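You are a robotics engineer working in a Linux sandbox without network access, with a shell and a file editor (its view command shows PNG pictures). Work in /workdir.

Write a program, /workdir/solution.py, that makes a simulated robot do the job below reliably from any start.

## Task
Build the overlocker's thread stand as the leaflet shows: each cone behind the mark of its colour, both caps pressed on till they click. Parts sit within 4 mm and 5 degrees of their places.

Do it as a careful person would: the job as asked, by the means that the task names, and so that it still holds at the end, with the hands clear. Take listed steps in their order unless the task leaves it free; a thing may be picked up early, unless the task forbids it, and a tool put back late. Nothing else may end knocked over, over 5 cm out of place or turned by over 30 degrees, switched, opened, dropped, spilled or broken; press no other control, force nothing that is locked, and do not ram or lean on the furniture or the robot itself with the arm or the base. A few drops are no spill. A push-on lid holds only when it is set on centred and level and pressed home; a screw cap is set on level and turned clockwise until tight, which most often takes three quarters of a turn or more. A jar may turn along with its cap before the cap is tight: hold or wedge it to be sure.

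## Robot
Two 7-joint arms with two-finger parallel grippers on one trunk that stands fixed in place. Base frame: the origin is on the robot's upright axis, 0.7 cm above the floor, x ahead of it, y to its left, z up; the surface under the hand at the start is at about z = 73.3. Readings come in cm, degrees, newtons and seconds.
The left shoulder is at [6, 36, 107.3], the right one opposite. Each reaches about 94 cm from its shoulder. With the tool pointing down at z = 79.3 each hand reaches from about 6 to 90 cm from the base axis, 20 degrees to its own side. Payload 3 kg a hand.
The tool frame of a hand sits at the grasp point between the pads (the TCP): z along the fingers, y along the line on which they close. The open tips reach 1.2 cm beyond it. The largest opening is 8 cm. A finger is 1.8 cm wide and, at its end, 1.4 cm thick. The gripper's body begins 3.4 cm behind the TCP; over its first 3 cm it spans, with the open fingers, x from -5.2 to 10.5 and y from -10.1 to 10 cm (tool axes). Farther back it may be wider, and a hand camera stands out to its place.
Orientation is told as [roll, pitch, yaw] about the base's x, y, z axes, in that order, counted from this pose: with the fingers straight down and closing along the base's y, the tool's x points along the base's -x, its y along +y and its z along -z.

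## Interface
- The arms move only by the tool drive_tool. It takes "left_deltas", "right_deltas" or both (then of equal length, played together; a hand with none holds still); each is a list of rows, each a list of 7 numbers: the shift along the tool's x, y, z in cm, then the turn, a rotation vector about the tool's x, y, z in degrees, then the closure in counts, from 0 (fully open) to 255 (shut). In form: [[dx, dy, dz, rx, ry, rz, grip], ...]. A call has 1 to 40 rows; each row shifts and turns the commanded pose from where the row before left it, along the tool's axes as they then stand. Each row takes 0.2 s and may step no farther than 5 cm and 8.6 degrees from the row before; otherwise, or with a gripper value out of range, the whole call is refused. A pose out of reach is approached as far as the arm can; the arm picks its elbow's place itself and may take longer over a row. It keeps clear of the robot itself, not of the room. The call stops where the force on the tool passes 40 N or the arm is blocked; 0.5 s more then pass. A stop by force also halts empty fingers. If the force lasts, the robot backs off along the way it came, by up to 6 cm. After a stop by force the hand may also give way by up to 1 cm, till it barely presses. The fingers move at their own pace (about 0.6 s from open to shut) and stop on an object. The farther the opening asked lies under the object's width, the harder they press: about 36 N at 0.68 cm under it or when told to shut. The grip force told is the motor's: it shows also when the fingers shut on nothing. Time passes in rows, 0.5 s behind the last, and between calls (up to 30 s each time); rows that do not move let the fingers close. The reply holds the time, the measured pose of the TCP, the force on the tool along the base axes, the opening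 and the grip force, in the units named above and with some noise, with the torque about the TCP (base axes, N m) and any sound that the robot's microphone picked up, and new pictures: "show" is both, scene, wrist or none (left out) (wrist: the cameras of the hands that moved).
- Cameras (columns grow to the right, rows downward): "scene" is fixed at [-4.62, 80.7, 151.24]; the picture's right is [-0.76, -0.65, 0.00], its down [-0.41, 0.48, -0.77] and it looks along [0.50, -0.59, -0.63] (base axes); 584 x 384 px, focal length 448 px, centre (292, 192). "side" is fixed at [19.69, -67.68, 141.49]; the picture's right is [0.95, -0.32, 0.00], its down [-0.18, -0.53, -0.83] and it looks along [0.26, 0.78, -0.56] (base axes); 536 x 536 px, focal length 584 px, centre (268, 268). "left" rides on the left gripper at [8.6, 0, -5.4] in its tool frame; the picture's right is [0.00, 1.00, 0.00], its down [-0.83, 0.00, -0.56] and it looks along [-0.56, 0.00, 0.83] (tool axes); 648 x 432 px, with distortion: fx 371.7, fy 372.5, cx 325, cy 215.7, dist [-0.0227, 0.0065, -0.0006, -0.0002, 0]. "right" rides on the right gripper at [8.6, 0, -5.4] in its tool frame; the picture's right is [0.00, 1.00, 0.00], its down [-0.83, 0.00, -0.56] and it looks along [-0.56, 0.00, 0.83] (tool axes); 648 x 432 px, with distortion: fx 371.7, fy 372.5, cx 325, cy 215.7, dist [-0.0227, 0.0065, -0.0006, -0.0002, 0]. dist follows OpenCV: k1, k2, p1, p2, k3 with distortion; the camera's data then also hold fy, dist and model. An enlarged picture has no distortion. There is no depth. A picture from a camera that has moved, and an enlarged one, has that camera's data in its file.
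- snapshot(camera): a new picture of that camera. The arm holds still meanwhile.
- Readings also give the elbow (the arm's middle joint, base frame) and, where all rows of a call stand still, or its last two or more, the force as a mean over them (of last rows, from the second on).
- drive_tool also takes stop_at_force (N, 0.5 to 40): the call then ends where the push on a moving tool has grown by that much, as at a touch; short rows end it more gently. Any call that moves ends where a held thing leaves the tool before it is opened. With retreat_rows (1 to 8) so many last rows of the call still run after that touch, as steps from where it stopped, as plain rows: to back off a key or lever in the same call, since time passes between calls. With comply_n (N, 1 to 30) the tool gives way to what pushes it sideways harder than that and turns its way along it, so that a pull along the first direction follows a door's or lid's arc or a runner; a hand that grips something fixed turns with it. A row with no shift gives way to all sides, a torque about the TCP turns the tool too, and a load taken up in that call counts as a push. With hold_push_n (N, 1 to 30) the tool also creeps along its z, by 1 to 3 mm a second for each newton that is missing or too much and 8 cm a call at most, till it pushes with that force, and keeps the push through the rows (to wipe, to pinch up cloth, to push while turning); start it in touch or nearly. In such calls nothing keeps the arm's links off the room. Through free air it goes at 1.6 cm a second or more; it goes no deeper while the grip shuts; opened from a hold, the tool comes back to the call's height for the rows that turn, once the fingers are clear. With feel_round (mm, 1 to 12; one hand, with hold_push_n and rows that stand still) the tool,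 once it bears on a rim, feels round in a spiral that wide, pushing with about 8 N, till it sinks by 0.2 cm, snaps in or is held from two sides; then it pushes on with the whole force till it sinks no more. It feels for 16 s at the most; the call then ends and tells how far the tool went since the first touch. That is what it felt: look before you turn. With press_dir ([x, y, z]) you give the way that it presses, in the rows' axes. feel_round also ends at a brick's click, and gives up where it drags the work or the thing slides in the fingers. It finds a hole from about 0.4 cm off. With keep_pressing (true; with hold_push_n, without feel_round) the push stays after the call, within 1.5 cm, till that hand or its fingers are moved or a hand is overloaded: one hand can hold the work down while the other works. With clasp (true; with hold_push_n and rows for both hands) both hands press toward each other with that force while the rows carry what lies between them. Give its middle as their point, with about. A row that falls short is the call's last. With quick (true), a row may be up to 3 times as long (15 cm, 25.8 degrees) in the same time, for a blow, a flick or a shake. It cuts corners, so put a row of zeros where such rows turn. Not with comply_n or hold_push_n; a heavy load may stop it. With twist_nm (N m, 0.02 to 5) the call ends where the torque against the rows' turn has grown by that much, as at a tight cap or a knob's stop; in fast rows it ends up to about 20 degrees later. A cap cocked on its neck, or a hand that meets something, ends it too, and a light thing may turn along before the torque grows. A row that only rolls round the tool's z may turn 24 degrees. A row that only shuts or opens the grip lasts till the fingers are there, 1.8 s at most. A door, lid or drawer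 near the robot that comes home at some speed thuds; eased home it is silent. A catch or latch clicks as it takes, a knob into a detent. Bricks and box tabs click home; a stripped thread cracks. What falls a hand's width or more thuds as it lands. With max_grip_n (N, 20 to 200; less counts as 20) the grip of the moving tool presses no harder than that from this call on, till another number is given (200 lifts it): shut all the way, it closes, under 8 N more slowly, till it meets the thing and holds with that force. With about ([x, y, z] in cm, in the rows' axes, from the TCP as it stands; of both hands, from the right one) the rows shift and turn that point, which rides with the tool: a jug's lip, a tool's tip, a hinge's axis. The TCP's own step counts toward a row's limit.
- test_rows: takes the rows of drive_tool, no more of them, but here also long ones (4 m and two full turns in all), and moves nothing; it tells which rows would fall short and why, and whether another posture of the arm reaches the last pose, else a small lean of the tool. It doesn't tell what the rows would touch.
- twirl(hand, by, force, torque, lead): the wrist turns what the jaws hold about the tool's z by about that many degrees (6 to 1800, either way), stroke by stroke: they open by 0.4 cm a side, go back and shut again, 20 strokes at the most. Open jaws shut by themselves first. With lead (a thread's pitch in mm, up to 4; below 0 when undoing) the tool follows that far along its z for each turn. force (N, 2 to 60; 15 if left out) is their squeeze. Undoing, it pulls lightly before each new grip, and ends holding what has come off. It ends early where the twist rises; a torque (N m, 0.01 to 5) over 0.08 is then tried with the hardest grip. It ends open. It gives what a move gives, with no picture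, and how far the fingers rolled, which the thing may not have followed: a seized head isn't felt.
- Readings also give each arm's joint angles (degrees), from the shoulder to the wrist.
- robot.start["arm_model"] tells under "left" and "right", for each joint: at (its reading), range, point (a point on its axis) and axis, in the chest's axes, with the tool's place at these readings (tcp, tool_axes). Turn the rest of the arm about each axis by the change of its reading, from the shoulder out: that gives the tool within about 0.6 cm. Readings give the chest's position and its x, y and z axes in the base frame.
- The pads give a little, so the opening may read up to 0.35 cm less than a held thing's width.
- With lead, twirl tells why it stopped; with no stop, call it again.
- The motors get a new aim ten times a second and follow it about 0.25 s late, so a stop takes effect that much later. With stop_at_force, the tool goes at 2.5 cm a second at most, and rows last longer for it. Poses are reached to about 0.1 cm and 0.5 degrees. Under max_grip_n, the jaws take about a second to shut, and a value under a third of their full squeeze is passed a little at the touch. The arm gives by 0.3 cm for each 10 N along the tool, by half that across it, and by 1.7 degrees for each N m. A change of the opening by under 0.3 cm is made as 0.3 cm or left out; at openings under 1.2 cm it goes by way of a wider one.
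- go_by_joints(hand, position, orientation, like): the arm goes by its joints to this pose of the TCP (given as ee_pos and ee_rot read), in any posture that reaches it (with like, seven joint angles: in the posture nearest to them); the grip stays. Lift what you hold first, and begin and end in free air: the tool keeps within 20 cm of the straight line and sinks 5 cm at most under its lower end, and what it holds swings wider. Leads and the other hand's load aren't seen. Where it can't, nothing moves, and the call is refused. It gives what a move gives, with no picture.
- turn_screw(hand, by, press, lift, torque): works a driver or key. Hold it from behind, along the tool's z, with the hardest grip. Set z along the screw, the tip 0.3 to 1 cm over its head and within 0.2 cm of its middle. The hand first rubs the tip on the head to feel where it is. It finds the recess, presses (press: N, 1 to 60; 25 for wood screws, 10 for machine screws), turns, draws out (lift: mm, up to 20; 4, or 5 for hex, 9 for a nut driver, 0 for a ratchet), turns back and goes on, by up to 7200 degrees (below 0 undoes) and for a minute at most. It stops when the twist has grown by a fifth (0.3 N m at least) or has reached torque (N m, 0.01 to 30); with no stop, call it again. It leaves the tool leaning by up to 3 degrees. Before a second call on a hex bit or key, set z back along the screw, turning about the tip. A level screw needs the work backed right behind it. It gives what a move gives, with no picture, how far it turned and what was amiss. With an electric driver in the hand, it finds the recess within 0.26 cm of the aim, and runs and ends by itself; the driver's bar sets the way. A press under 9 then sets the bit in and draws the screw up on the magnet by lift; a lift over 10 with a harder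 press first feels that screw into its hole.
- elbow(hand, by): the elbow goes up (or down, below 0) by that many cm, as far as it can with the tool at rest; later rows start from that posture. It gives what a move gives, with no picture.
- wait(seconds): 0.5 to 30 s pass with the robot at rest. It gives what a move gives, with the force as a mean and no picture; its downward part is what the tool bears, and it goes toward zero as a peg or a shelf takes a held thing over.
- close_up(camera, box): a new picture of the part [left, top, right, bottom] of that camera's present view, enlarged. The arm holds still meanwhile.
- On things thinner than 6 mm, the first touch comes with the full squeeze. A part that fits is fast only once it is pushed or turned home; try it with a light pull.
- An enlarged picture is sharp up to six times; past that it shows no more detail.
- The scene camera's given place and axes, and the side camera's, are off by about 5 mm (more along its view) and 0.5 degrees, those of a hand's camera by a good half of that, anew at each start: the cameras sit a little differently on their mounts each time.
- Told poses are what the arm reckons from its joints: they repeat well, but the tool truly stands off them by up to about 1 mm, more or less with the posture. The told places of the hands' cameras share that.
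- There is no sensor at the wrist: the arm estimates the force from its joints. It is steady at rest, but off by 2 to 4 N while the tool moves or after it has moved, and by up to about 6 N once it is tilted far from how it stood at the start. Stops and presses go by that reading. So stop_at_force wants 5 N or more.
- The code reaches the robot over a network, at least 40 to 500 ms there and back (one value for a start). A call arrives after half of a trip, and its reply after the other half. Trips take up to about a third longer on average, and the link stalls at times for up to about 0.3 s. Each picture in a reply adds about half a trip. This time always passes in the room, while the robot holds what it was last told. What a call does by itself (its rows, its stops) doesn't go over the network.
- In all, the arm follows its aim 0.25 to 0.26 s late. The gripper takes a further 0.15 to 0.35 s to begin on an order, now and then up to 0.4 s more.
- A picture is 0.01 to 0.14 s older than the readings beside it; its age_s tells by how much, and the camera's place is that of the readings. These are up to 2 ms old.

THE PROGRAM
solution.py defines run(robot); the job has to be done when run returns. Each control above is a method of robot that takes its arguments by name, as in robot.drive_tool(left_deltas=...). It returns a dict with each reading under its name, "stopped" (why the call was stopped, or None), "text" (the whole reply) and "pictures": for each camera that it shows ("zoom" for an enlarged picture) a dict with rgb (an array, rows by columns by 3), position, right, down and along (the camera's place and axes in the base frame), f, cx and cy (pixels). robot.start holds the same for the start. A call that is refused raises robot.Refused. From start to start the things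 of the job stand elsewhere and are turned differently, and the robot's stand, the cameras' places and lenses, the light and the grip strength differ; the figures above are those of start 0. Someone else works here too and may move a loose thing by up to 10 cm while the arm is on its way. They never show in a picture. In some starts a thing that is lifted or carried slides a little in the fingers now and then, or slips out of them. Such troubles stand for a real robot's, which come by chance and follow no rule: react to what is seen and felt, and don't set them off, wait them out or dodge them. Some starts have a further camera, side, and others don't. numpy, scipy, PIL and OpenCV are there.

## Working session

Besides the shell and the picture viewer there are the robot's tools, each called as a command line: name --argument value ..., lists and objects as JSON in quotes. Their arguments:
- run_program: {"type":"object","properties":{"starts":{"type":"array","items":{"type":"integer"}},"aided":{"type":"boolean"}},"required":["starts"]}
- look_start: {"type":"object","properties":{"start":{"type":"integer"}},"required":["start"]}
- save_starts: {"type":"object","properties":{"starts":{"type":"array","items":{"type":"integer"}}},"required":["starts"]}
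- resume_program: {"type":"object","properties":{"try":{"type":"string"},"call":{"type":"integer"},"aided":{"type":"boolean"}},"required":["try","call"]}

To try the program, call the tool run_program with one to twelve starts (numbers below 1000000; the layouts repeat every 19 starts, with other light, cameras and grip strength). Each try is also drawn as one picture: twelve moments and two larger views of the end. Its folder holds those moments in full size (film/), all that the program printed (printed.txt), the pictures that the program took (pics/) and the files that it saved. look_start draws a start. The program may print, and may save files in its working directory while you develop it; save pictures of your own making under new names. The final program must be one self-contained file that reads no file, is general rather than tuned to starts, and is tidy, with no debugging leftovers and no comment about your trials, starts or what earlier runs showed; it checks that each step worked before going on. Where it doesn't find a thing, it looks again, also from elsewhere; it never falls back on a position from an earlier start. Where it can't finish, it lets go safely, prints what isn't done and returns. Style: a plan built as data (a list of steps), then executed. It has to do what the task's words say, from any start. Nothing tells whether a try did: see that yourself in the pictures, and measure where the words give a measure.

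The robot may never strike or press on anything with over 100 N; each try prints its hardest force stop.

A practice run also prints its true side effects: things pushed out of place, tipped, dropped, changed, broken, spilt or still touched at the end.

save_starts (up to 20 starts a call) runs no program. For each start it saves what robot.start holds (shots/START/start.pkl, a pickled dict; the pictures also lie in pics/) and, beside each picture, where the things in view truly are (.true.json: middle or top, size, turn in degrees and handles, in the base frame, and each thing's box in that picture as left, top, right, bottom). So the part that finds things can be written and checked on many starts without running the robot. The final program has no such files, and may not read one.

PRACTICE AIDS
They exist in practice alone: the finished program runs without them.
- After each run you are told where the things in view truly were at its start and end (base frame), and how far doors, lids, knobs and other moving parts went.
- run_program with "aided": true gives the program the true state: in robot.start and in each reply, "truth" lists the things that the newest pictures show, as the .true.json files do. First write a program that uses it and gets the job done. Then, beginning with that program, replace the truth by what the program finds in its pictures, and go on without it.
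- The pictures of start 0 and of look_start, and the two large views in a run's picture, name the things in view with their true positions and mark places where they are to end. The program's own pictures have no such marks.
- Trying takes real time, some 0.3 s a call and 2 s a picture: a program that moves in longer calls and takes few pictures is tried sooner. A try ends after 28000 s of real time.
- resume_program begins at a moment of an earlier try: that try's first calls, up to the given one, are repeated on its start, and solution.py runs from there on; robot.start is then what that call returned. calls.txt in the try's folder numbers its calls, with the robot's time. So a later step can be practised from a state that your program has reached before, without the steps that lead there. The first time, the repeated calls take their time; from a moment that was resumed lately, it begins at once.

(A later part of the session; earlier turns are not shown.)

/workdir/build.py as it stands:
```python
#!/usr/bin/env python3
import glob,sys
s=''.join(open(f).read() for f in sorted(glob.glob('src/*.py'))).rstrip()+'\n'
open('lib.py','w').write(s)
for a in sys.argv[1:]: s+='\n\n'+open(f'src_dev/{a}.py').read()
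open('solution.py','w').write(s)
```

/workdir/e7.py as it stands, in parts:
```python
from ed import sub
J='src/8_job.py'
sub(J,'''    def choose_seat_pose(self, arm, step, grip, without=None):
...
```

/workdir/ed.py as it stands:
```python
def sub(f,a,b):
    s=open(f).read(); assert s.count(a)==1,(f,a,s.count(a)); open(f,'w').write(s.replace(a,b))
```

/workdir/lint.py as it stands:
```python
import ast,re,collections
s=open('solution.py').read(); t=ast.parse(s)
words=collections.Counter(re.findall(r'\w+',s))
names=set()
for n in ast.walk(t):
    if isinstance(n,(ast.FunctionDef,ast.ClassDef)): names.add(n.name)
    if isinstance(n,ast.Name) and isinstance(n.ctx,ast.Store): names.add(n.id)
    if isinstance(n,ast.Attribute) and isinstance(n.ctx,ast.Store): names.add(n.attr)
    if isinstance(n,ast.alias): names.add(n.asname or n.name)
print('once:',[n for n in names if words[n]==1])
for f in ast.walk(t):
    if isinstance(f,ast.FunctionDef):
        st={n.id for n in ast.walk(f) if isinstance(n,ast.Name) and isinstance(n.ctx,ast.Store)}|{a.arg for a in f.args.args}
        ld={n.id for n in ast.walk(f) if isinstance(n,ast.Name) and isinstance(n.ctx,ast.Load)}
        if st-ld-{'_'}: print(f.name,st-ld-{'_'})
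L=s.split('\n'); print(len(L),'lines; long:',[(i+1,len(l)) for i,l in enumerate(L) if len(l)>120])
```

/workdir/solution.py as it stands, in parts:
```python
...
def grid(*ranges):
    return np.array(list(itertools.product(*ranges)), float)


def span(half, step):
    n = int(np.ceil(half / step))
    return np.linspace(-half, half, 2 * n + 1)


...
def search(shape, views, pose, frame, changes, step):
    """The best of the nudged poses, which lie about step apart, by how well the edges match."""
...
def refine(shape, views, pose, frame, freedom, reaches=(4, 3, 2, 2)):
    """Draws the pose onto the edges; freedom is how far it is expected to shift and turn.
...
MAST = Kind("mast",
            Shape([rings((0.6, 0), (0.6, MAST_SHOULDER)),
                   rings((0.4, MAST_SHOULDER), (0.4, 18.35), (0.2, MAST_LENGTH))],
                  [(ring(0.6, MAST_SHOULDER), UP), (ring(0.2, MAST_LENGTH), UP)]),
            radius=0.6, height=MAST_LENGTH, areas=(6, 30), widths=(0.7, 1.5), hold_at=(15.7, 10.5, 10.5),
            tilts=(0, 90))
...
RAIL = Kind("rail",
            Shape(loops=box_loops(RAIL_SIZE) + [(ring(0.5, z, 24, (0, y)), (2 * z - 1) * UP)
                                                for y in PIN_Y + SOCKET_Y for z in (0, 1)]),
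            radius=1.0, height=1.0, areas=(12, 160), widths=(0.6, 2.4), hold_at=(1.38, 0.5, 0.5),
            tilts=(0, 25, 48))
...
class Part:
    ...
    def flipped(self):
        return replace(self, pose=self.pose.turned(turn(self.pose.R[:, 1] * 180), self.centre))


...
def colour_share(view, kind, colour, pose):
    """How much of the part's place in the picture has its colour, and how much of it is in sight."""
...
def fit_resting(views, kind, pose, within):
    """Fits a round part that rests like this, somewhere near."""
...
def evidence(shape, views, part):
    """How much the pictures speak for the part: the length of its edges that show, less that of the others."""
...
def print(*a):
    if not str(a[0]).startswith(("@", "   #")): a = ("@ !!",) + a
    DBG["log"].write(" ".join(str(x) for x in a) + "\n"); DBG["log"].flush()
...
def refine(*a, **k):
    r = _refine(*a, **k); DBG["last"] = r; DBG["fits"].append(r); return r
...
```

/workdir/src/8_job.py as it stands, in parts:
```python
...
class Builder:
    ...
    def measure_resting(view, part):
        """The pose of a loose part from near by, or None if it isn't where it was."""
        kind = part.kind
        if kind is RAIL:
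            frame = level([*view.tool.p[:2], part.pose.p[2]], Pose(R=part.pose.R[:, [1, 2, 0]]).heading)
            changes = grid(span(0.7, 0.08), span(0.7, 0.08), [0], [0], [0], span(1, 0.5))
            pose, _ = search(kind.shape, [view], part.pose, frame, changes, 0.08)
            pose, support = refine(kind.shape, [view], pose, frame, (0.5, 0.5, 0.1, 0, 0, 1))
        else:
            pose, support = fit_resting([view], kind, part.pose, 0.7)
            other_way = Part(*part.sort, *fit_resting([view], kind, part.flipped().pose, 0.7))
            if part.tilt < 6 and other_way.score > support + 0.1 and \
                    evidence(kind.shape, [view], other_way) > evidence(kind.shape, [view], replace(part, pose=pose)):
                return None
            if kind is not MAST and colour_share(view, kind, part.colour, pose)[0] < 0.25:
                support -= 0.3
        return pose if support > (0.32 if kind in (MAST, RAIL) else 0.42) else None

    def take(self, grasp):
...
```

```bash
cd /workdir && grep -H "@ resting rail" runs/0{10,11,12,13,15,17,22}_*/log.txt | awk '{print $1,$6,$7}' | sed 's/runs\///;s/\/log.txt:@//' | tr '\n' ';'
```

```text
010_start38 0.89 True;010_start39 0.91 True;010_start40 0.93 True;010_start42 0.93 True;010_start43 0.89 True;010_start44 0.94 True;010_start45 0.94 True;010_start46 0.93 True;011_start41 0.93 True;011_start41 0.93 True;011_start41 0.92 True;011_start43 0.89 True;012_start57 0.87 True;012_start57 0.80 True;012_start57 0.91 True;013_start63 0.96 True;013_start64 0.92 True;013_start65 0.94 True;013_start76 0.89 True;013_start76 0.96 True;013_start76 0.92 True;013_start77 0.94 True;013_start78 0.93 True;013_start78 0.90 True;017_start10 0.92 True;017_start11 0.91 True;017_start9 0.94 True;022_start1901 0.93 True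;022_start1902 0.93 True;022_start1903 0.93 True;022_start1905 0.94 True;022_start1912 0.88 True;022_start1913 0.94 True;022_start1914 0.46 True;022_start1914 0.59 True;022_start1914 0.96 True;022_start1915 0.94 True;022_start1916 0.93 True;022_start1917 0.93 True;022_start1918 0.95 True;022_start3806 0.94 True;022_start3806 0.89 True;
```

```bash
cd /workdir && awk '/=== .*rail/,/result .*rail/' runs/022_start1914/log.txt | grep '^@' | cut -c1-220
```

```text
@ === guide rail cpu 83
@ take left rail [69.13 38.43 76.56] tilt 0 open 3.5 lean,yaw [-0. 12.  0.] 95 cost 2.9
@ resting rail v407 sup 0.46 True tilt 0.0 moved [-0.81  0.11 -0.03]
@ !! guide rail: the hand met something on its way down to the rail
@ examine rail cream v414 from 414 to 420 (array([70.22, 38.5 , 77.51]), 0.83, 'tilt 3.6')
@ take left rail [70.22 38.5  77.51] tilt 4 open 3.5 lean,yaw [  2.41 -11.99   0.  ] -86 cost 3.2
@ resting rail v422 sup 0.59 True tilt 3.6 moved [ 0.27 -0.16 -0.03]
@ !! guide rail: the fingers didn't close on the rail
@ examine rail cream v430 from 430 to 436 (array([70.41, 38.47, 76.64]), 0.76, 'tilt 0.0')
@ take left rail [70.41 38.47 76.64] tilt 0 open 3.5 lean,yaw [-0. -0.  0.] 94 cost 4.4
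@ resting rail v438 sup 0.96 True tilt 0.0 moved [-0.01 -0.03 -0.02]
@ grip rail v444 sup 0.86 foot [12.05  0.01  1.52] axis [0.68 0.1 ] tilt 0.4 true-in-tool False
@ stand sup 0.00 [0. 0. 0.] 0.0
@ grip rail v446 sup 0.83 foot [12.04 -0.    1.54] axis [0.77 0.1 ] tilt 0.5 true-in-tool False
@ stand sup 0.00 [0. 0. 0.] 0.0
@ seated rail True v452 sup 0.87 col True local [ 0.1  -0.   -0.02] tilt 0.1
@ result guide rail True
```

```bash
cd /workdir && cat src/4_finding.py
```

```text
# ---------------------------------------------------------------- finding things

def find_stand(view, rough_z):
    """The stand's pose and the colours of its marks, pin by pin, if all four are in the picture."""
    spots = [(colour, view.on_level(blob.mean(0), rough_z))
             for colour in MARK_COLOURS for blob in view.blobs(colour, rough_z, 2.5, 16)]
    length = PIN_Y[0] - PIN_Y[-1]
    for (_, first), (_, last) in itertools.permutations(spots, 2):
        if not 0.7 < norm(first - last) / length < 1.4:
            continue
        wanted = np.linspace(first, last, 4)
        row = [min(spots, key=lambda spot: norm(spot[1] - place)) for place in wanted]
        colours = [colour for colour, _ in row]
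        if len(set(colours)) < 4 or norm([place for _, place in row] - wanted, axis=1).max() > 0.6:
            continue
        middle = view.pose.p + (wanted.mean(0) - view.pose.p) * length / norm(first - last)
        across = np.cross(first - last, UP)
        pose = level(middle, np.degrees(np.arctan2(across[1], across[0]))) * Pose([-MARK_X, 0, 0])
        plate = view.project(pose(grid((-2, -1, 0, 1), span(15, 1), [0])))
        if view.lookup(view.mask("slate"), plate).mean() < 0.3:
            continue
        pose, support = refine(STAND, [view], pose, pose, (2, 2, 2, 0, 0, 3), (5, 3, 2, 2))
        if support > 0.6:
            return pose, colours
    return None, None


def sighting(shape, view, pose, changes, freedom):
    """Where a shape's edges lie in one picture: its points, their pixels, normals and weights."""
    pose, _ = search(shape, [view], pose, pose, changes, 0.15)
    pose, support = refine(shape, [view], pose, pose, freedom, (6, 4, 3, 2, 2))
    points, tangents = shape.edges(view, pose)
    if support < 0.65 or len(points) < 120:
        return None
    pixels, normals = view.normals(pose(points), tangents @ pose.R.T)
    offsets, weights = view.nearest_edges(pixels, normals, 2)
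    return points, pixels + offsets[:, None] * normals, normals, weights * (abs(offsets) < 1.2)


def calibrate(stand, views):
    """Finds the stand and the error of a camera's mount together, from the marks and the open pads."""
    marks = [(view, sighting(STAND, view, stand, grid(span(1.5, 0.15), span(1.5, 0.15), span(1, 0.5), [0], [0], [0]),
                             (2, 2, 2, 0.5, 0.5, 2))) for view in views]
    pads = [(view, sighting(OPEN_PADS, View(view.picture, view.tool, Pose()), view.tool,
                            grid(span(1, 0.15), span(0.7, 0.15), span(1, 0.15), [0], [0], [0]),
                            (1, 1, 1, 0.3, 0.3, 0.3))) for view in views]
    marks, pads = ([pair for pair in pairs if pair[1]] for pairs in (marks, pads))
    expected = np.array([2, 2, 2, 0.1, 0.1, 3, 0.3, 0.3, 0.5, 0.3, 0.3, 0.3])

    def errors(x, view, seen, pose):
        points, targets, normals, weights = seen
        camera = view.told * Pose(x[6:9], turn(x[9:]))
        return ((view.project(pose(points), camera) - targets) * normals).sum(1) * weights

    def misfit(x):
        return np.concatenate([errors(x, view, seen, nudged(stand, stand, x[:6])) for view, seen in marks]
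                              + [errors(x, view, seen, view.tool) / 2 for view, seen in pads] + [x / expected])

    while len(marks) >= 3:
        x = least_squares(misfit, np.zeros(12), x_scale=expected).x
        pose = nudged(stand, stand, x[:6])
        misses = [np.sqrt(np.mean(errors(x, view, seen, pose) ** 2)) for view, seen in marks]
        if max(misses) < 1.0:
            return level(pose.p, pose.heading), Pose(x[6:9], turn(x[9:]))
        marks.pop(int(np.argmax(misses)))
    return None, None


def colour_share(view, kind, colour, pose):
    """How much of the part's place in the picture has its colour, and how much of it is in sight."""
    middle = UP * kind.height / 2
    skin = (kind.shape.pieces or [kind.shape.points])[0][::3] - middle
    pixels = view.project(pose(middle + np.r_[0.85 * skin, 0.55 * skin]))
    shown = view.shows(pixels)
    return (view.lookup(view.mask(colour), pixels) & shown).sum() / max(shown.sum(), 1), shown.mean()


def fit_resting(views, kind, pose, within):
    """Fits a round part that rests like this, somewhere near."""
    frame = Pose(pose(UP * kind.height / 2))
    step = max(within / 8, 0.05)
    pose, _ = search(kind.shape, views, pose, frame, grid(span(within, step), span(within, step), *[[0]] * 4), step)
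    spin = 0 if abs(pose.axis[2]) > 0.99 else 10
    reach = max([3] + [min(10, 0.15 * view.scale(frame.p)) for view in views[:1]])
    return refine(kind.shape, views, pose, Pose(pose(UP * kind.height / 2)), (0.5, 0.5, 0, 0, 0, spin),
                  (reach, 0.7 * reach, 2, 2))


def find_upright(views, kind, colour, table_z, allowed):
    """The round parts of that kind and colour that stand on the table, the surest first."""
    fits = []
    for view in views:
        for blob in view.blobs(colour, table_z + kind.height / 2, *kind.areas):
            middle = view.on_level(blob.mean(0), table_z + kind.height / 2)
            if allowed(middle):
                fits.append(fit_resting([view], kind, Pose([*middle[:2], table_z]), 0.5 + 0.45 * kind.radius)
                            + (view,))
    found = []
    for pose, support, view in fits:
        shares = [share for share, shown in (colour_share(other, kind, colour, pose) for other in views) if shown > 0.6]
        score = support * min(1.0, 0.1 + colour_share(view, kind, colour, pose)[1])
        if score > 0.5 and shares and np.median(shares) > 0.3:
            found.append(Part(kind, colour, pose, score))
    found.sort(key=lambda part: -part.score)
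    return [part for n, part in enumerate(found)
            if all(norm(part.centre - better.centre) > 1.7 * kind.radius for better in found[:n])]


def directions(count):
    """Directions spread evenly over the sphere, straight up and down among them."""
    z, around = np.linspace(1, -1, count), np.arange(count) * np.pi * (3 - np.sqrt(5))
    return np.c_[np.sqrt(1 - z * z) * np.cos(around), np.sqrt(1 - z * z) * np.sin(around), z]


def carve(views, colour, blob, table_z):
    """Points of space that lie in the first picture's blob and have its colour in the other pictures."""
    heights = table_z + np.arange(0.2, 16, 0.2)
    points = views[0].on_level(blob[::len(blob) // 400 + 1], heights[:, None, None]).reshape(-1, 3)
    votes = np.zeros(len(points))
    for view in views[1:]:
        pixels = view.project(points)
        vote = 3 * view.mask(colour) - 1 - 4 * (view.mask("table") | view.mask("slate"))
        votes += view.lookup(vote, pixels) * view.shows(pixels)
    return points[votes >= max(np.sort(votes)[-len(points) // 100] - 1, 2)]


def rough_poses(kind, cloud):
    """Poses in which a part may fill the cloud, the cloud's frame, and shifts to try in that frame."""
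    axes = np.linalg.svd(cloud - cloud.mean(0), full_matrices=False)[2].T
    frame, along = Pose(cloud.mean(0), axes * np.linalg.det(axes)), axes[:, 0]
    if kind is RAIL:
        turns = [turn(along * roll) @ swing([0, 1, 0], along) for roll in range(0, 180, 15)]
    else:
        turns = [swing(UP, axis) for axis in np.r_[[along, -along], directions(0 if kind is MAST else 150)]]
    unseen = abs(np.ptp(kind.shape.points, axis=0).max() - np.ptp(cloud @ along))
    poses = [Pose(frame.p, R) * Pose(-UP * kind.height / 2) for R in turns]
    return poses, frame, grid(span(1.2 + unseen / 2, 0.4), span(1.2, 0.4), span(1.2, 0.4), [0], [0], [0])


def evidence(shape, views, part):
    """How much the pictures speak for the part: the length of its edges that show, less that of the others."""
    total = 0.0
    for view in views:
        points, tangents = shape.edges(view, part.pose, 5000)
        if len(points):
            pixels, normals = view.normals(part.pose(points), tangents @ part.pose.R.T)
            offsets, weights = view.nearest_edges(pixels, normals, 2)
            doubles = cKDTree(pixels).query_ball_point(pixels, 1.3, return_length=True)
            total += ((weights * np.exp(-offsets ** 2) - 0.4) / doubles).sum() / view.scale(part.centre)
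    return total


def settled(views, part, table_z):
    """The freely fitted part, put square on what it rests on if the pictures agree."""
    if part.kind is MAST:
        return part.moved(Pose(-MAST_CORE_RISE * UP))
    if part.kind is RAIL:
        part = part.flipped() if part.tilt > 90 else part
        pose = part.pose.turned(swing(part.pose.axis, UP), part.centre)
        fits = [refine(RAIL.shape, views, pose, pose, (0.3, 0.3, 0.3, 0, 0, 1))]
    else:
        fits = [fit_resting(views, part.kind, Pose([*part.centre[:2], floor]), 0.3)
                for floor in (table_z, table_z + PLATE_THICKNESS) if abs(part.pose.p[2] - floor) < 0.5]
    return next((Part(*part.sort, *fit) for fit in fits if part.tilt < 15 and fit[1] > part.score - 0.1), part)


def fit_any_way(views, kind, colour, blob, table_z):
    """The part that shows as a blob in the first of the pictures, however it lies, or None."""
    cloud, shape, middle = carve(views, colour, blob, table_z), kind.shape, UP * kind.height / 2
    if len(cloud) < 30:
        return None
    if kind is MAST:
        views, shape = [view.hues() for view in views], MAST_CORE
    poses, frame, shifts = rough_poses(kind, cloud)
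    poses = [search(shape, views, pose, frame, shifts, 0.4)[0] for pose in poses]
    shifts = grid(*[span(0.24, 0.12)] * 3, [0], [0], [0])
    rough = sorted((search(shape, views, pose, frame, shifts, 0.15) for pose in poses), key=lambda fit: -fit[1])
    tilts = np.linspace(-60, 60, 5) / max(np.ptp(shape.points, axis=0).max(), 5)
    changes = grid(*[span(0.2, 0.2)] * 3, tilts, *((0,), tilts) if kind is RAIL else (tilts, (0,)))
    parts = []
    for pose in [way for pose, _ in rough[:6] for way in (pose, Part(kind, colour, pose).flipped().pose)]:
        for step in (0.3, 0.15):
            pose, _ = search(shape, views, pose, Pose(pose(middle), pose.R), changes, step)
        fit = refine(shape, views, pose, Pose(pose(middle), pose.R), (0.5, 0.5, 0.5, 8, 8, 2))
        parts.append(Part(kind, colour, *fit))
    part = settled(views, max(parts, key=lambda part: evidence(shape, views, part)), table_z)
    coloured = np.median([colour_share(view, kind, colour, part.pose)[0] for view in views])
    lowest = part.pose(kind.shape.points)[:, 2].min()
    sure = part.score > (0.4 if kind is MAST else 0.52) and coloured > 0.5
    return part if sure and lowest > table_z - 0.5 else None


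def long_way(view, blob, z):
    """The middle, the heading across and the length of a longish patch on the level z."""
    points = view.on_level(blob[::3], z)
    along = np.linalg.svd(points - points.mean(0), full_matrices=False)[2][0]
    reach = (points - points.mean(0)) @ along
    middle = points.mean(0) + along * (reach.max() + reach.min()) / 2
    return middle, np.degrees(np.arctan2(-along[0], along[1])), np.ptp(reach)


def find_bar(views, shape, size, colour, floors, allowed):
    """The best fit of a longish box of that colour that lies on one of the floors, and its score."""
    width, length, height = size
    inside = grid((-0.3 * width, 0.3 * width), span(length / 2 - 0.5, 1.5), [height])
    outside = np.r_[grid((-width / 2 - 2, width / 2 + 2), span(length / 2, length / 4), [height]),
                    grid((-0.5, 0, 0.5), (-length / 2 - 0.8, length / 2 + 0.8), [height])]
    guesses = []
    for view in views:
        for blob in view.blobs(colour, floors[0] + height, 0.1 * width * length, 3 * width * length):
            for floor in floors:
                middle, heading, seen = long_way(view, blob, floor + height)
                if allowed(middle) and 0.25 * length < seen < 1.6 * length:
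                    line = level(middle - UP * height, heading)
                    shifts = grid((-0.6, 0, 0.6), span(abs(length - seen) / 2 + 0.1, 0.7), [0])
                    guesses += [[*place, heading] for place in line(shifts)]
    if not guesses:
        return None, 0.0
    guesses = np.array(guesses)
    scores = colour_match(views, colour, guesses, inside) - colour_match(views, colour, guesses, outside)
    best = None, 0.0
    for floor in floors:
        on_floor = np.where(abs(guesses[:, 2] - floor) < 1e-6, scores, -1)
        if on_floor.max() > 0.35:
            guess = guesses[np.argmax(on_floor)]
            pose = level(guess[:3], guess[3])
            changes = grid(span(0.8, 0.2), span(1.2, 0.2), [0], [0], [0], span(60 / length, 20 / length))
            pose, _ = search(shape, views, pose, pose, changes, 0.2)
            fit = refine(shape, views, pose, pose, (0.5, 0.5, 0.01, 0, 0, 2))
            best = max(best, fit, key=lambda found: found[1])
    return best


def find_leaflet(views, stand, wall_x):
    """The pose of the middle of the leaflet's lower edge, with x to its back."""
    def border(inset, side_inset):
        side = LEAFLET_SIZE[0] / 2 - side_inset
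        points = np.r_[grid([0], span(side, 4), [inset]), grid([0], (-side, side), (2, 4, 6, 8, 10))]
        return LEAFLET_LEAN(points)

    pose, score = stand.shifted(-PLATE_THICKNESS * UP), 0.0
    for xs, ys, headings, play in ((np.arange(5, max(wall_x - 12, 20), 1.2), span(36, 3), span(24, 4), 2.0),
                                   (span(1.5, 0.3), span(4, 0.5), span(3, 1), 0.8)):
        changes = grid(xs, ys, [0], headings)
        places = np.c_[pose(changes[:, :3]), pose.heading + changes[:, 3]]
        scores = colour_match(views, "white", places, border(0.8, play)) \
            * colour_match(views, "table", places, border(-1.0, -play))
        best = places[np.argmax(scores)]
        pose, score = level(best[:3], best[3]), scores.max()
    return refine(LEAFLET, views, pose, pose, (0.5, 0.5, 0, 0, 0, 1), (8, 6, 4, 3, 2))[0] if score > 0.25 else None
```

```bash
cd /workdir && python3 - <<'E'
from ed import sub
sub('src/8_job.py','''            changes = grid(span(0.7, 0.08), span(0.7, 0.08), [0], [0], [0], span(1, 0.5))
            pose, _ = search(kind.shape, [view], part.pose, frame, changes, 0.08)
            pose, support = refine(kind.shape, [view], pose, frame, (0.5, 0.5, 0.1, 0, 0, 1))
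        else:
            pose, support = fit_resting([view], kind, part.pose, 0.7)
            other_way = Part(*part.sort, *fit_resting([view], kind, part.flipped().pose, 0.7))
            if part.tilt < 6 and other_way.score > support + 0.1 and \\
                    evidence(kind.shape, [view], other_way) > evidence(kind.shape, [view], replace(part, pose=pose)):
                return None
            if kind is not MAST and colour_share(view, kind, part.colour, pose)[0] < 0.25:
                support -= 0.3
        return pose if support > (0.32 if kind in (MAST, RAIL) else 0.42) else None
''','''            changes = grid(span(0.7, 0.08), span(0.7, 0.08), [0], [0], [0], span(1, 0.5))
            pose, _ = search(kind.shape, [view], part.pose, frame, changes, 0.08)
            pose, support = refine(kind.shape, [view], pose, frame, (0.5, 0.5, 0.1, 0, 0, 1))
            return pose if support > 0.62 else None
        pose, support = fit_resting([view], kind, part.pose, 0.7)
        other_way = Part(*part.sort, *fit_resting([view], kind, part.flipped().pose, 0.7))
        if part.tilt < 6 and other_way.score > support + 0.1 and \\
                evidence(kind.shape, [view], other_way) > evidence(kind.shape, [view], replace(part, pose=pose)):
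            return None
        if kind is not MAST and colour_share(view, kind, part.colour, pose)[0] < 0.25:
            support -= 0.3
        return pose if support > (0.32 if kind is MAST else 0.42) else None
''')
E
./build.py && python3 lint.py && wc -l solution.py && python3 -c "import solution" && mkdir -p old/v7 && cp -r src old/v7/ && cp solution.py old/v7/; python3 -c "print([(s,s%19) for s in range(7600,7619)])"
```

```text
once: ['__call__', 'run', '__mul__']
1935 lines; long: []
1934 solution.py
[(7600, 0), (7601, 1), (7602, 2), (7603, 3), (7604, 4), (7605, 5), (7606, 6), (7607, 7), (7608, 8), (7609, 9), (7610, 10), (7611, 11), (7612, 12), (7613, 13), (7614, 14), (7615, 15), (7616, 16), (7617, 17), (7618, 18)]
```

```bash
cd /workdir && cat src/0_head.py src/7_plan.py src/5_arm.py
```

```text
"""Builds the overlocker's thread stand: dishes, adapters, cones, masts, guide rail, caps.

The hand cameras are calibrated on the stand's coloured marks. Parts are found by colour and
measured by fitting their outlines: on the table, in the fingers and on their seats.
Units are cm, degrees and newtons.
"""
import copy
import itertools
from collections import Counter
from contextlib import suppress
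from dataclasses import dataclass, replace

import cv2
import numpy as np
from numpy.linalg import norm
from scipy.optimize import least_squares
from scipy.spatial import cKDTree
from scipy.spatial.transform import Rotation

# ---------------------------------------------------------------- the plan

@dataclass(frozen=True)
class Step:
    """One part to be set on. Places are in the stand's frame."""
    name: str
    kind: Kind
    colour: str
    y: float
    seat: float         # the height of its foot when it is home
    entry: float        # the height of its foot when it meets its pin or socket
    finish: str         # "slide": let it slide home, "set": lower it till it rests, "click": press it home

    @property
    def depth(self):
        return self.entry - self.seat

    @property
    def sort(self):
        return self.kind, self.colour


def make_plan(marks):
    sides = list(zip(("left", "right"), SOCKET_Y))
    return ([Step(f"dish on pin {n}", DISH, "black", y, 0.0, PIN_HEIGHT, "slide") for n, y in enumerate(PIN_Y, 1)]
            + [Step(f"adapter on pin {n}", ADAPTER, "white", y, DISH_FLOOR, PIN_HEIGHT, "slide")
               for n, y in enumerate(PIN_Y, 1)]
            + [Step(f"{colour} cone", CONE, colour, y, DISH_FLOOR, PIN_HEIGHT, "set")
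               for colour, y in zip(marks, PIN_Y)]
            + [Step(f"{side} mast", MAST, "steel", y, 0.0, SOCKET_HEIGHT, "set") for side, y in sides]
            + [Step("guide rail", RAIL, "cream", 0.0, MAST_SHOULDER, MAST_LENGTH, "set")]
            + [Step(f"{side} cap", CAP, "orange", y, MAST_SHOULDER + RAIL.height, MAST_LENGTH, "click")
               for side, y in sides])


# ---------------------------------------------------------------- the arms

FULL_OPENING = 8.0
CAMERA = Pose([8.6, 0, -5.4], np.array([[0, 1, 0], [-0.8267, 0, -0.5626], [-0.5626, 0, 0.8267]]).T)
# Boxes in the tool's frame, each as its lowest and its highest corner.
HAND_BOXES = np.array([((-2.2, -10.3, -7.0), (2.2, 10.3, -3.4)), ((-2.9, -10.3, -12.5), (2.9, 10.3, -7.0)),
                       ((-5.2, -2.5, -8.4), (-2.2, 2.5, -4.5)), ((7.2, -1.4, -8.3), (10.9, 1.4, -4.7)),
                       ((2.2, -0.6, -10.0), (8.5, 0.6, -7.0)), ((-3.0, -9.3, -15.0), (3.0, 9.3, -11.0))])
PARKED_JOINTS = [-27, -27, -25, 136, -12, 70, -20]
FINGER_STEPS = [(0.3, 1.2, 1.6), (-0.7, 0.3, 1.95), (-1.6, -0.7, 2.3), (-3.4, -1.6, 2.65)]


class Trouble(Exception):
    """Something didn't go as it should; the step can be tried afresh."""


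class Missing(Trouble):
    """A part is nowhere on the table."""


class Lost(Trouble):
    """A part has to be looked for; its pose is the last that is known."""

    def __init__(self, message, part):
        super().__init__(message)
        self.part = part


def hand_boxes(opening):
    fingers = [np.sort(np.array([(-0.95, opening / 2, top), (0.95, opening / 2 + thick, end)]) * [1, sign, 1], 0)
               for top, end, thick in FINGER_STEPS for sign in (1, -1)]
    return np.r_[fingers, HAND_BOXES]


def box_corners(boxes):
    return np.concatenate([grid(*np.transpose(box)) for box in boxes])


BODY_CORNERS = box_corners(HAND_BOXES)


def tips_depth(R, opening):
    """How far the fingers reach below the TCP with the tool's axes R."""
    tips = grid((-0.75, 0.75), np.outer((-1, 1), (opening / 2, opening / 2 + 1.1)).ravel(), [1.2])
    return -(tips @ R[2]).min()


def lean_and_yaw(R):
    lean = swing(-UP, R[:, 2])
    return turn_of(lean), Pose(R=lean.T @ R @ TOOL_DOWN).heading


def wrapped(angle, middle=0.0):
    return (angle - middle + 180) % 360 - 180 + middle


class Linkage:
    """The joints of one arm: tells which poses it reaches, and where its wrist and forearm then are."""

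    def __init__(self, model, chest, sign):
        self.sign = sign
        self.at, self.limits = np.array(model["at"], float), np.array(model["range"], float)
        self.points, self.axes = chest(model["point"]), unit(np.array(model["axis"])) @ chest.R.T
        self.tool = chest * Pose(model["tcp"], Rotation.from_matrix(np.transpose(model["tool_axes"])).as_matrix())
        self.shoulder = self.points[0]

    def forward(self, joints):
        R, shift = np.tile(np.eye(3), (len(joints), 1, 1)), np.zeros((len(joints), 3))
        points, axes = [], []
        for point, axis, change in zip(self.points, self.axes, (joints - self.at).T):
            points.append(R @ point + shift)
            axes.append(R @ axis)
            R = R @ turn(axis * change[:, None])
            shift = points[-1] - R @ point
        return R @ self.tool.p + shift, R @ self.tool.R, np.stack(points, 1), np.stack(axes, 1)

    def polar(self, pose):
        """The pose as bearing, distance and height from the shoulder, the wrist's twist and the lean."""
        x, y, _ = pose.p - self.shoulder
        bearing = np.degrees(np.arctan2(y, x))
        lean, yaw = lean_and_yaw(pose.R)
        return np.r_[bearing, np.hypot(x, y), pose.p[2], wrapped(yaw - bearing, -45 * self.sign),
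                     turn([0, 0, -bearing]) @ lean]

    def from_polar(self, polar):
        bearing, distance, z, twist = polar[:4]
        tool = Pose([distance, 0, 0], turn(polar[4:]) @ tool_axes(0, 0, twist))
        return level([*self.shoulder[:2], z], bearing) * tool

    def sweep(self, start, end, step):
        """Poses from start to end, round the shoulder and within the wrist's range."""
        a, b = self.polar(start), self.polar(end)
        change = b - a
        way = norm([np.radians(change[0]) * max(a[1], b[1]), change[1], change[2]])
        n = int(max(way / step, (abs(change[0] + change[3]) + norm(change[4:])) / (1.8 * step))) + 1
        return [self.from_polar(polar) for polar in np.linspace(a, b, n + 1)[1:]]

    def solve(self, poses):
        """Joint angles for the poses, with the elbow up, and how strained each posture is."""
        places, turns = np.array([pose.p for pose in poses]), np.array([pose.R for pose in poses])
        polars = np.array([self.polar(pose) for pose in poses])
        joints = np.tile([0.0, 15, 0, 115, 0, 50, 0], (len(poses), 1))
        joints[:, 0], joints[:, 6] = -self.sign * polars[:, 0], self.sign * polars[:, 3]
        for _ in range(25):
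            p, R, points, axes = self.forward(joints)
            miss = np.c_[places - p, 0.5 * turn_of(turns @ R.transpose(0, 2, 1)), -0.05 * joints[:, 2]]
            slopes = np.concatenate([np.radians(np.cross(axes, p[:, None] - points)), 0.5 * axes,
                                     np.tile(0.05 * np.eye(7)[:, 2:3], (len(poses), 1, 1))], 2)
            stiffness = slopes @ slopes.transpose(0, 2, 1) + 0.002 * np.eye(7)
            step = np.linalg.solve(stiffness, slopes @ miss[..., None])[..., 0]
            step /= np.maximum(1, abs(step).max(1, keepdims=True) / 20)
            joints = np.clip(joints + step, self.limits[:, 0] + 3, self.limits[:, 1] - 3)
            joints[:, 3] = np.maximum(joints[:, 3], 36)
        room = np.minimum(joints - self.limits[:, 0], self.limits[:, 1] - joints).min(1)
        strain = (np.maximum(62 - joints[:, 3], 0) / 12) ** 2 + (np.maximum(14 - room, 0) / 7) ** 2 \
            + (np.maximum(abs(joints[:, 4]) - 35, 0) / 30) ** 2 + (np.maximum(15 - joints[:, 5], 0) / 15) ** 2
        other_shoulder = norm((np.stack([p, points[:, 4]]) - self.shoulder * [1, -1, 1])[..., :2], axis=2).min(0)
        reached = (norm(miss[:, :6], axis=1) < 0.15) & (other_shoulder > 29) & (norm(points[:, 4, :2], axis=1) > 24)
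        return joints, np.where(reached, strain, np.inf)

    def balls(self, joints):
        """The centres and radii of balls that cover the wrist and the forearm."""
        p, R, points, axes = self.forward(joints)
        wrist, aside, tool_z = points[:, 4], -self.sign * axes[:, 5], R[:, :, 2]
        back = axes[:, 4] * np.sign(((points[:, 3] - wrist) * axes[:, 4]).sum(1, keepdims=True))
        balls = [(p - 13 * tool_z, 4.7), (p - 17 * tool_z, 4.7), (p - 22 * tool_z, 4.8), (p - 26 * tool_z, 4.8),
                 (wrist - aside, 5.0), (wrist + 4 * aside, 5.0), (wrist + 8 * aside, 5.2),
                 (wrist + 9 * aside + 7 * back, 3.5), (wrist + 8 * aside + 13 * back, 3.5),
                 (wrist + 3 * aside + 19 * back, 5.5), (wrist + 24 * back, 6.0), (wrist + 32 * back, 6.0)]
        return np.stack([centre for centre, _ in balls], 1), np.array([radius for _, radius in balls])


class Link:
    """Passes calls on to the robot and keeps its newest readings and what it has heard."""

    def __init__(self, robot):
        self.robot, self.readings = robot, robot.start
        self.sounds = ""

    def call(self, name, **arguments):
        try:
            reply = getattr(self.robot, name)(**arguments)
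        except self.robot.Refused as refusal:
            raise Trouble(f"{name} was refused: {refusal}") from refusal
        if "left_ee_pos" in reply:
            self.readings = reply
        self.sounds += str(reply.get("heard") or "")
        return reply


class Arm:
    def __init__(self, link, side):
        start = link.readings
        self.link, self.side, self.sign = link, side, 1 if side == "left" else -1
        chest = Pose(start["chest position"], np.transpose(start["chest axes"]))
        self.linkage = Linkage(start["arm_model"][side], chest, self.sign)
        self.parking = self.linkage.from_polar([55 * self.sign, 42, chest.p[2] + 5, -30 * self.sign, 0, 0, 0])
        self.mount, self.tint = Pose(), None    # the camera's errors of place and of colour
        self.stand = None                       # the stand's pose as this arm reckons it
        self.command = self.pose
        self.opening = FULL_OPENING
        self.held = None                        # a Part whose pose is given in the tool's frame

    def reading(self, name):
        return self.link.readings[f"{self.side}_{name}"]

    @property
    def pose(self):
        return Pose(self.reading("ee_pos"), tool_axes(*self.reading("ee_rot")))

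    @property
    def width(self):
        return self.reading("gripper_width")

    @property
    def swivel(self):
        """How far the elbow has swung aside."""
        return self.reading("joint angles")[2]

    def rows_to(self, pose, step):
        """Rows that take the commanded pose there, rounded as the robot takes them."""
        closure = int(round(255 * (1 - self.opening / FULL_OPENING)))
        start = self.command
        way, twist = pose.p - start.p, turn_of(pose.R @ start.R.T)
        n = int(max(norm(way) / step, norm(twist) / 8.3)) + 1
        for k in range(1, n + 1):
            change = self.command.inverse() * Pose(start.p + way * k / n, turn(twist * k / n) @ start.R)
            shift, roll = np.round(change.p, 2), np.round(turn_of(change.R), 1)
            self.command = self.command * Pose(shift, turn(roll))
            yield [*shift.tolist(), *roll.tolist(), closure]

    def drive(self, legs, **options):
        """Goes through the legs: each a pose and the longest shift of a row on the way there."""
        rows = [row for pose, step in legs for row in self.rows_to(pose, step)]
        try:
            for first in range(0, len(rows), 40):
                reply = self.link.call("drive_tool", **{f"{self.side}_deltas": rows[first:first + 40]}, **options)
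                if reply["stopped"]:
                    break
        finally:
            lag = self.command.inverse() * self.pose
            self.command = Pose((self.pose if norm(lag.p) > 0.15 else self.command).p,
                                (self.pose if norm(turn_of(lag.R)) > 0.8 else self.command).R)
        if self.held:
            self.check_hold()
        return reply

    def move(self, legs):
        """A drive through free air."""
        stopped = self.drive(legs)["stopped"]
        if stopped:
            raise Trouble(f"the {self.side} arm was stopped: {stopped}")

    def settle(self, pose, within=0.05, step=1.0, point=(0, 0, 0)):
        """Goes to the pose, then shifts till that point of the tool's frame is in its place."""
        if norm(turn_of(pose.R @ self.pose.R.T)) > 0.6:
            self.move([(pose, step)] * 3)
        for _ in range(3):
            miss = pose(point) - self.pose(point)
            if norm(miss) < within:
                break
            self.move([(self.command.shifted(miss), step)] * 3)
        if norm(pose(point) - self.pose(point)) > within + 0.25 or norm(turn_of(pose.R @ self.pose.R.T)) > 2:
            raise Trouble(f"the {self.side} arm doesn't get to its pose")

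    def lower(self, stages, force, **options):
        """Goes straight down by stages, each a height and a row's length. True if it met something."""
        here, z = self.command, self.pose.p[2]
        legs = [(here.shifted(UP * (height - z)), step) for height, step in stages if height < z]
        return bool(legs and self.drive(legs, stop_at_force=force, **options)["stopped"])

    def rise(self, by, step=2.0):
        self.move([(self.command.shifted(UP * by), step)])

    def raise_elbow(self):
        """Brings the parked arm back into its usual posture."""
        with suppress(Trouble):
            self.link.call("go_by_joints", hand=self.side, position=list(self.reading("ee_pos")),
                           orientation=list(self.reading("ee_rot")), like=PARKED_JOINTS)
        self.command = self.pose

    def set_opening(self, opening):
        self.opening = float(np.clip(opening, 0, FULL_OPENING))
        return self.drive([(self.command, 1.0)] * 2)

    def check_hold(self):
        held, self.held = self.held, None
        if self.reading("finger_force") < 8:
            self.set_opening(0)
        if self.width < 0.4 * held.kind.widths[0]:
            raise Lost(f"the {held.kind.name} has slipped out of the fingers", held.moved(self.pose))
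        self.held = held

    def view_of(self, picture):
        view = View(picture, self.pose, self.mount)
        slack = 0.08 if self.mount.p.any() else 0.7
        for box in hand_boxes(self.width)[:2 * len(FINGER_STEPS)]:
            view.hide(self.pose(box_corners([box + [[-slack], [slack]]])))
        view.balance(self.tint)
        return view

    def look(self):
        return self.view_of(self.link.call("snapshot", camera=self.side)["pictures"][self.side])

    def look_closer(self, view, points):
        """An enlarged picture of these points, which lie in the present view."""
        pixels = np.clip(view.project(points), 0, view.size)
        middle = (pixels.min(0) + pixels.max(0)) / 2
        half = np.minimum(view.size * max(1 / 12, (np.ptp(pixels, axis=0) / view.size).max() / 2), view.size / 2)
        middle = np.clip(middle, half, view.size - half)
        box = [int(round(edge)) for edge in np.r_[middle - half, middle + half]]
        return self.view_of(self.link.call("close_up", camera=self.side, box=box)["pictures"]["zoom"])
```

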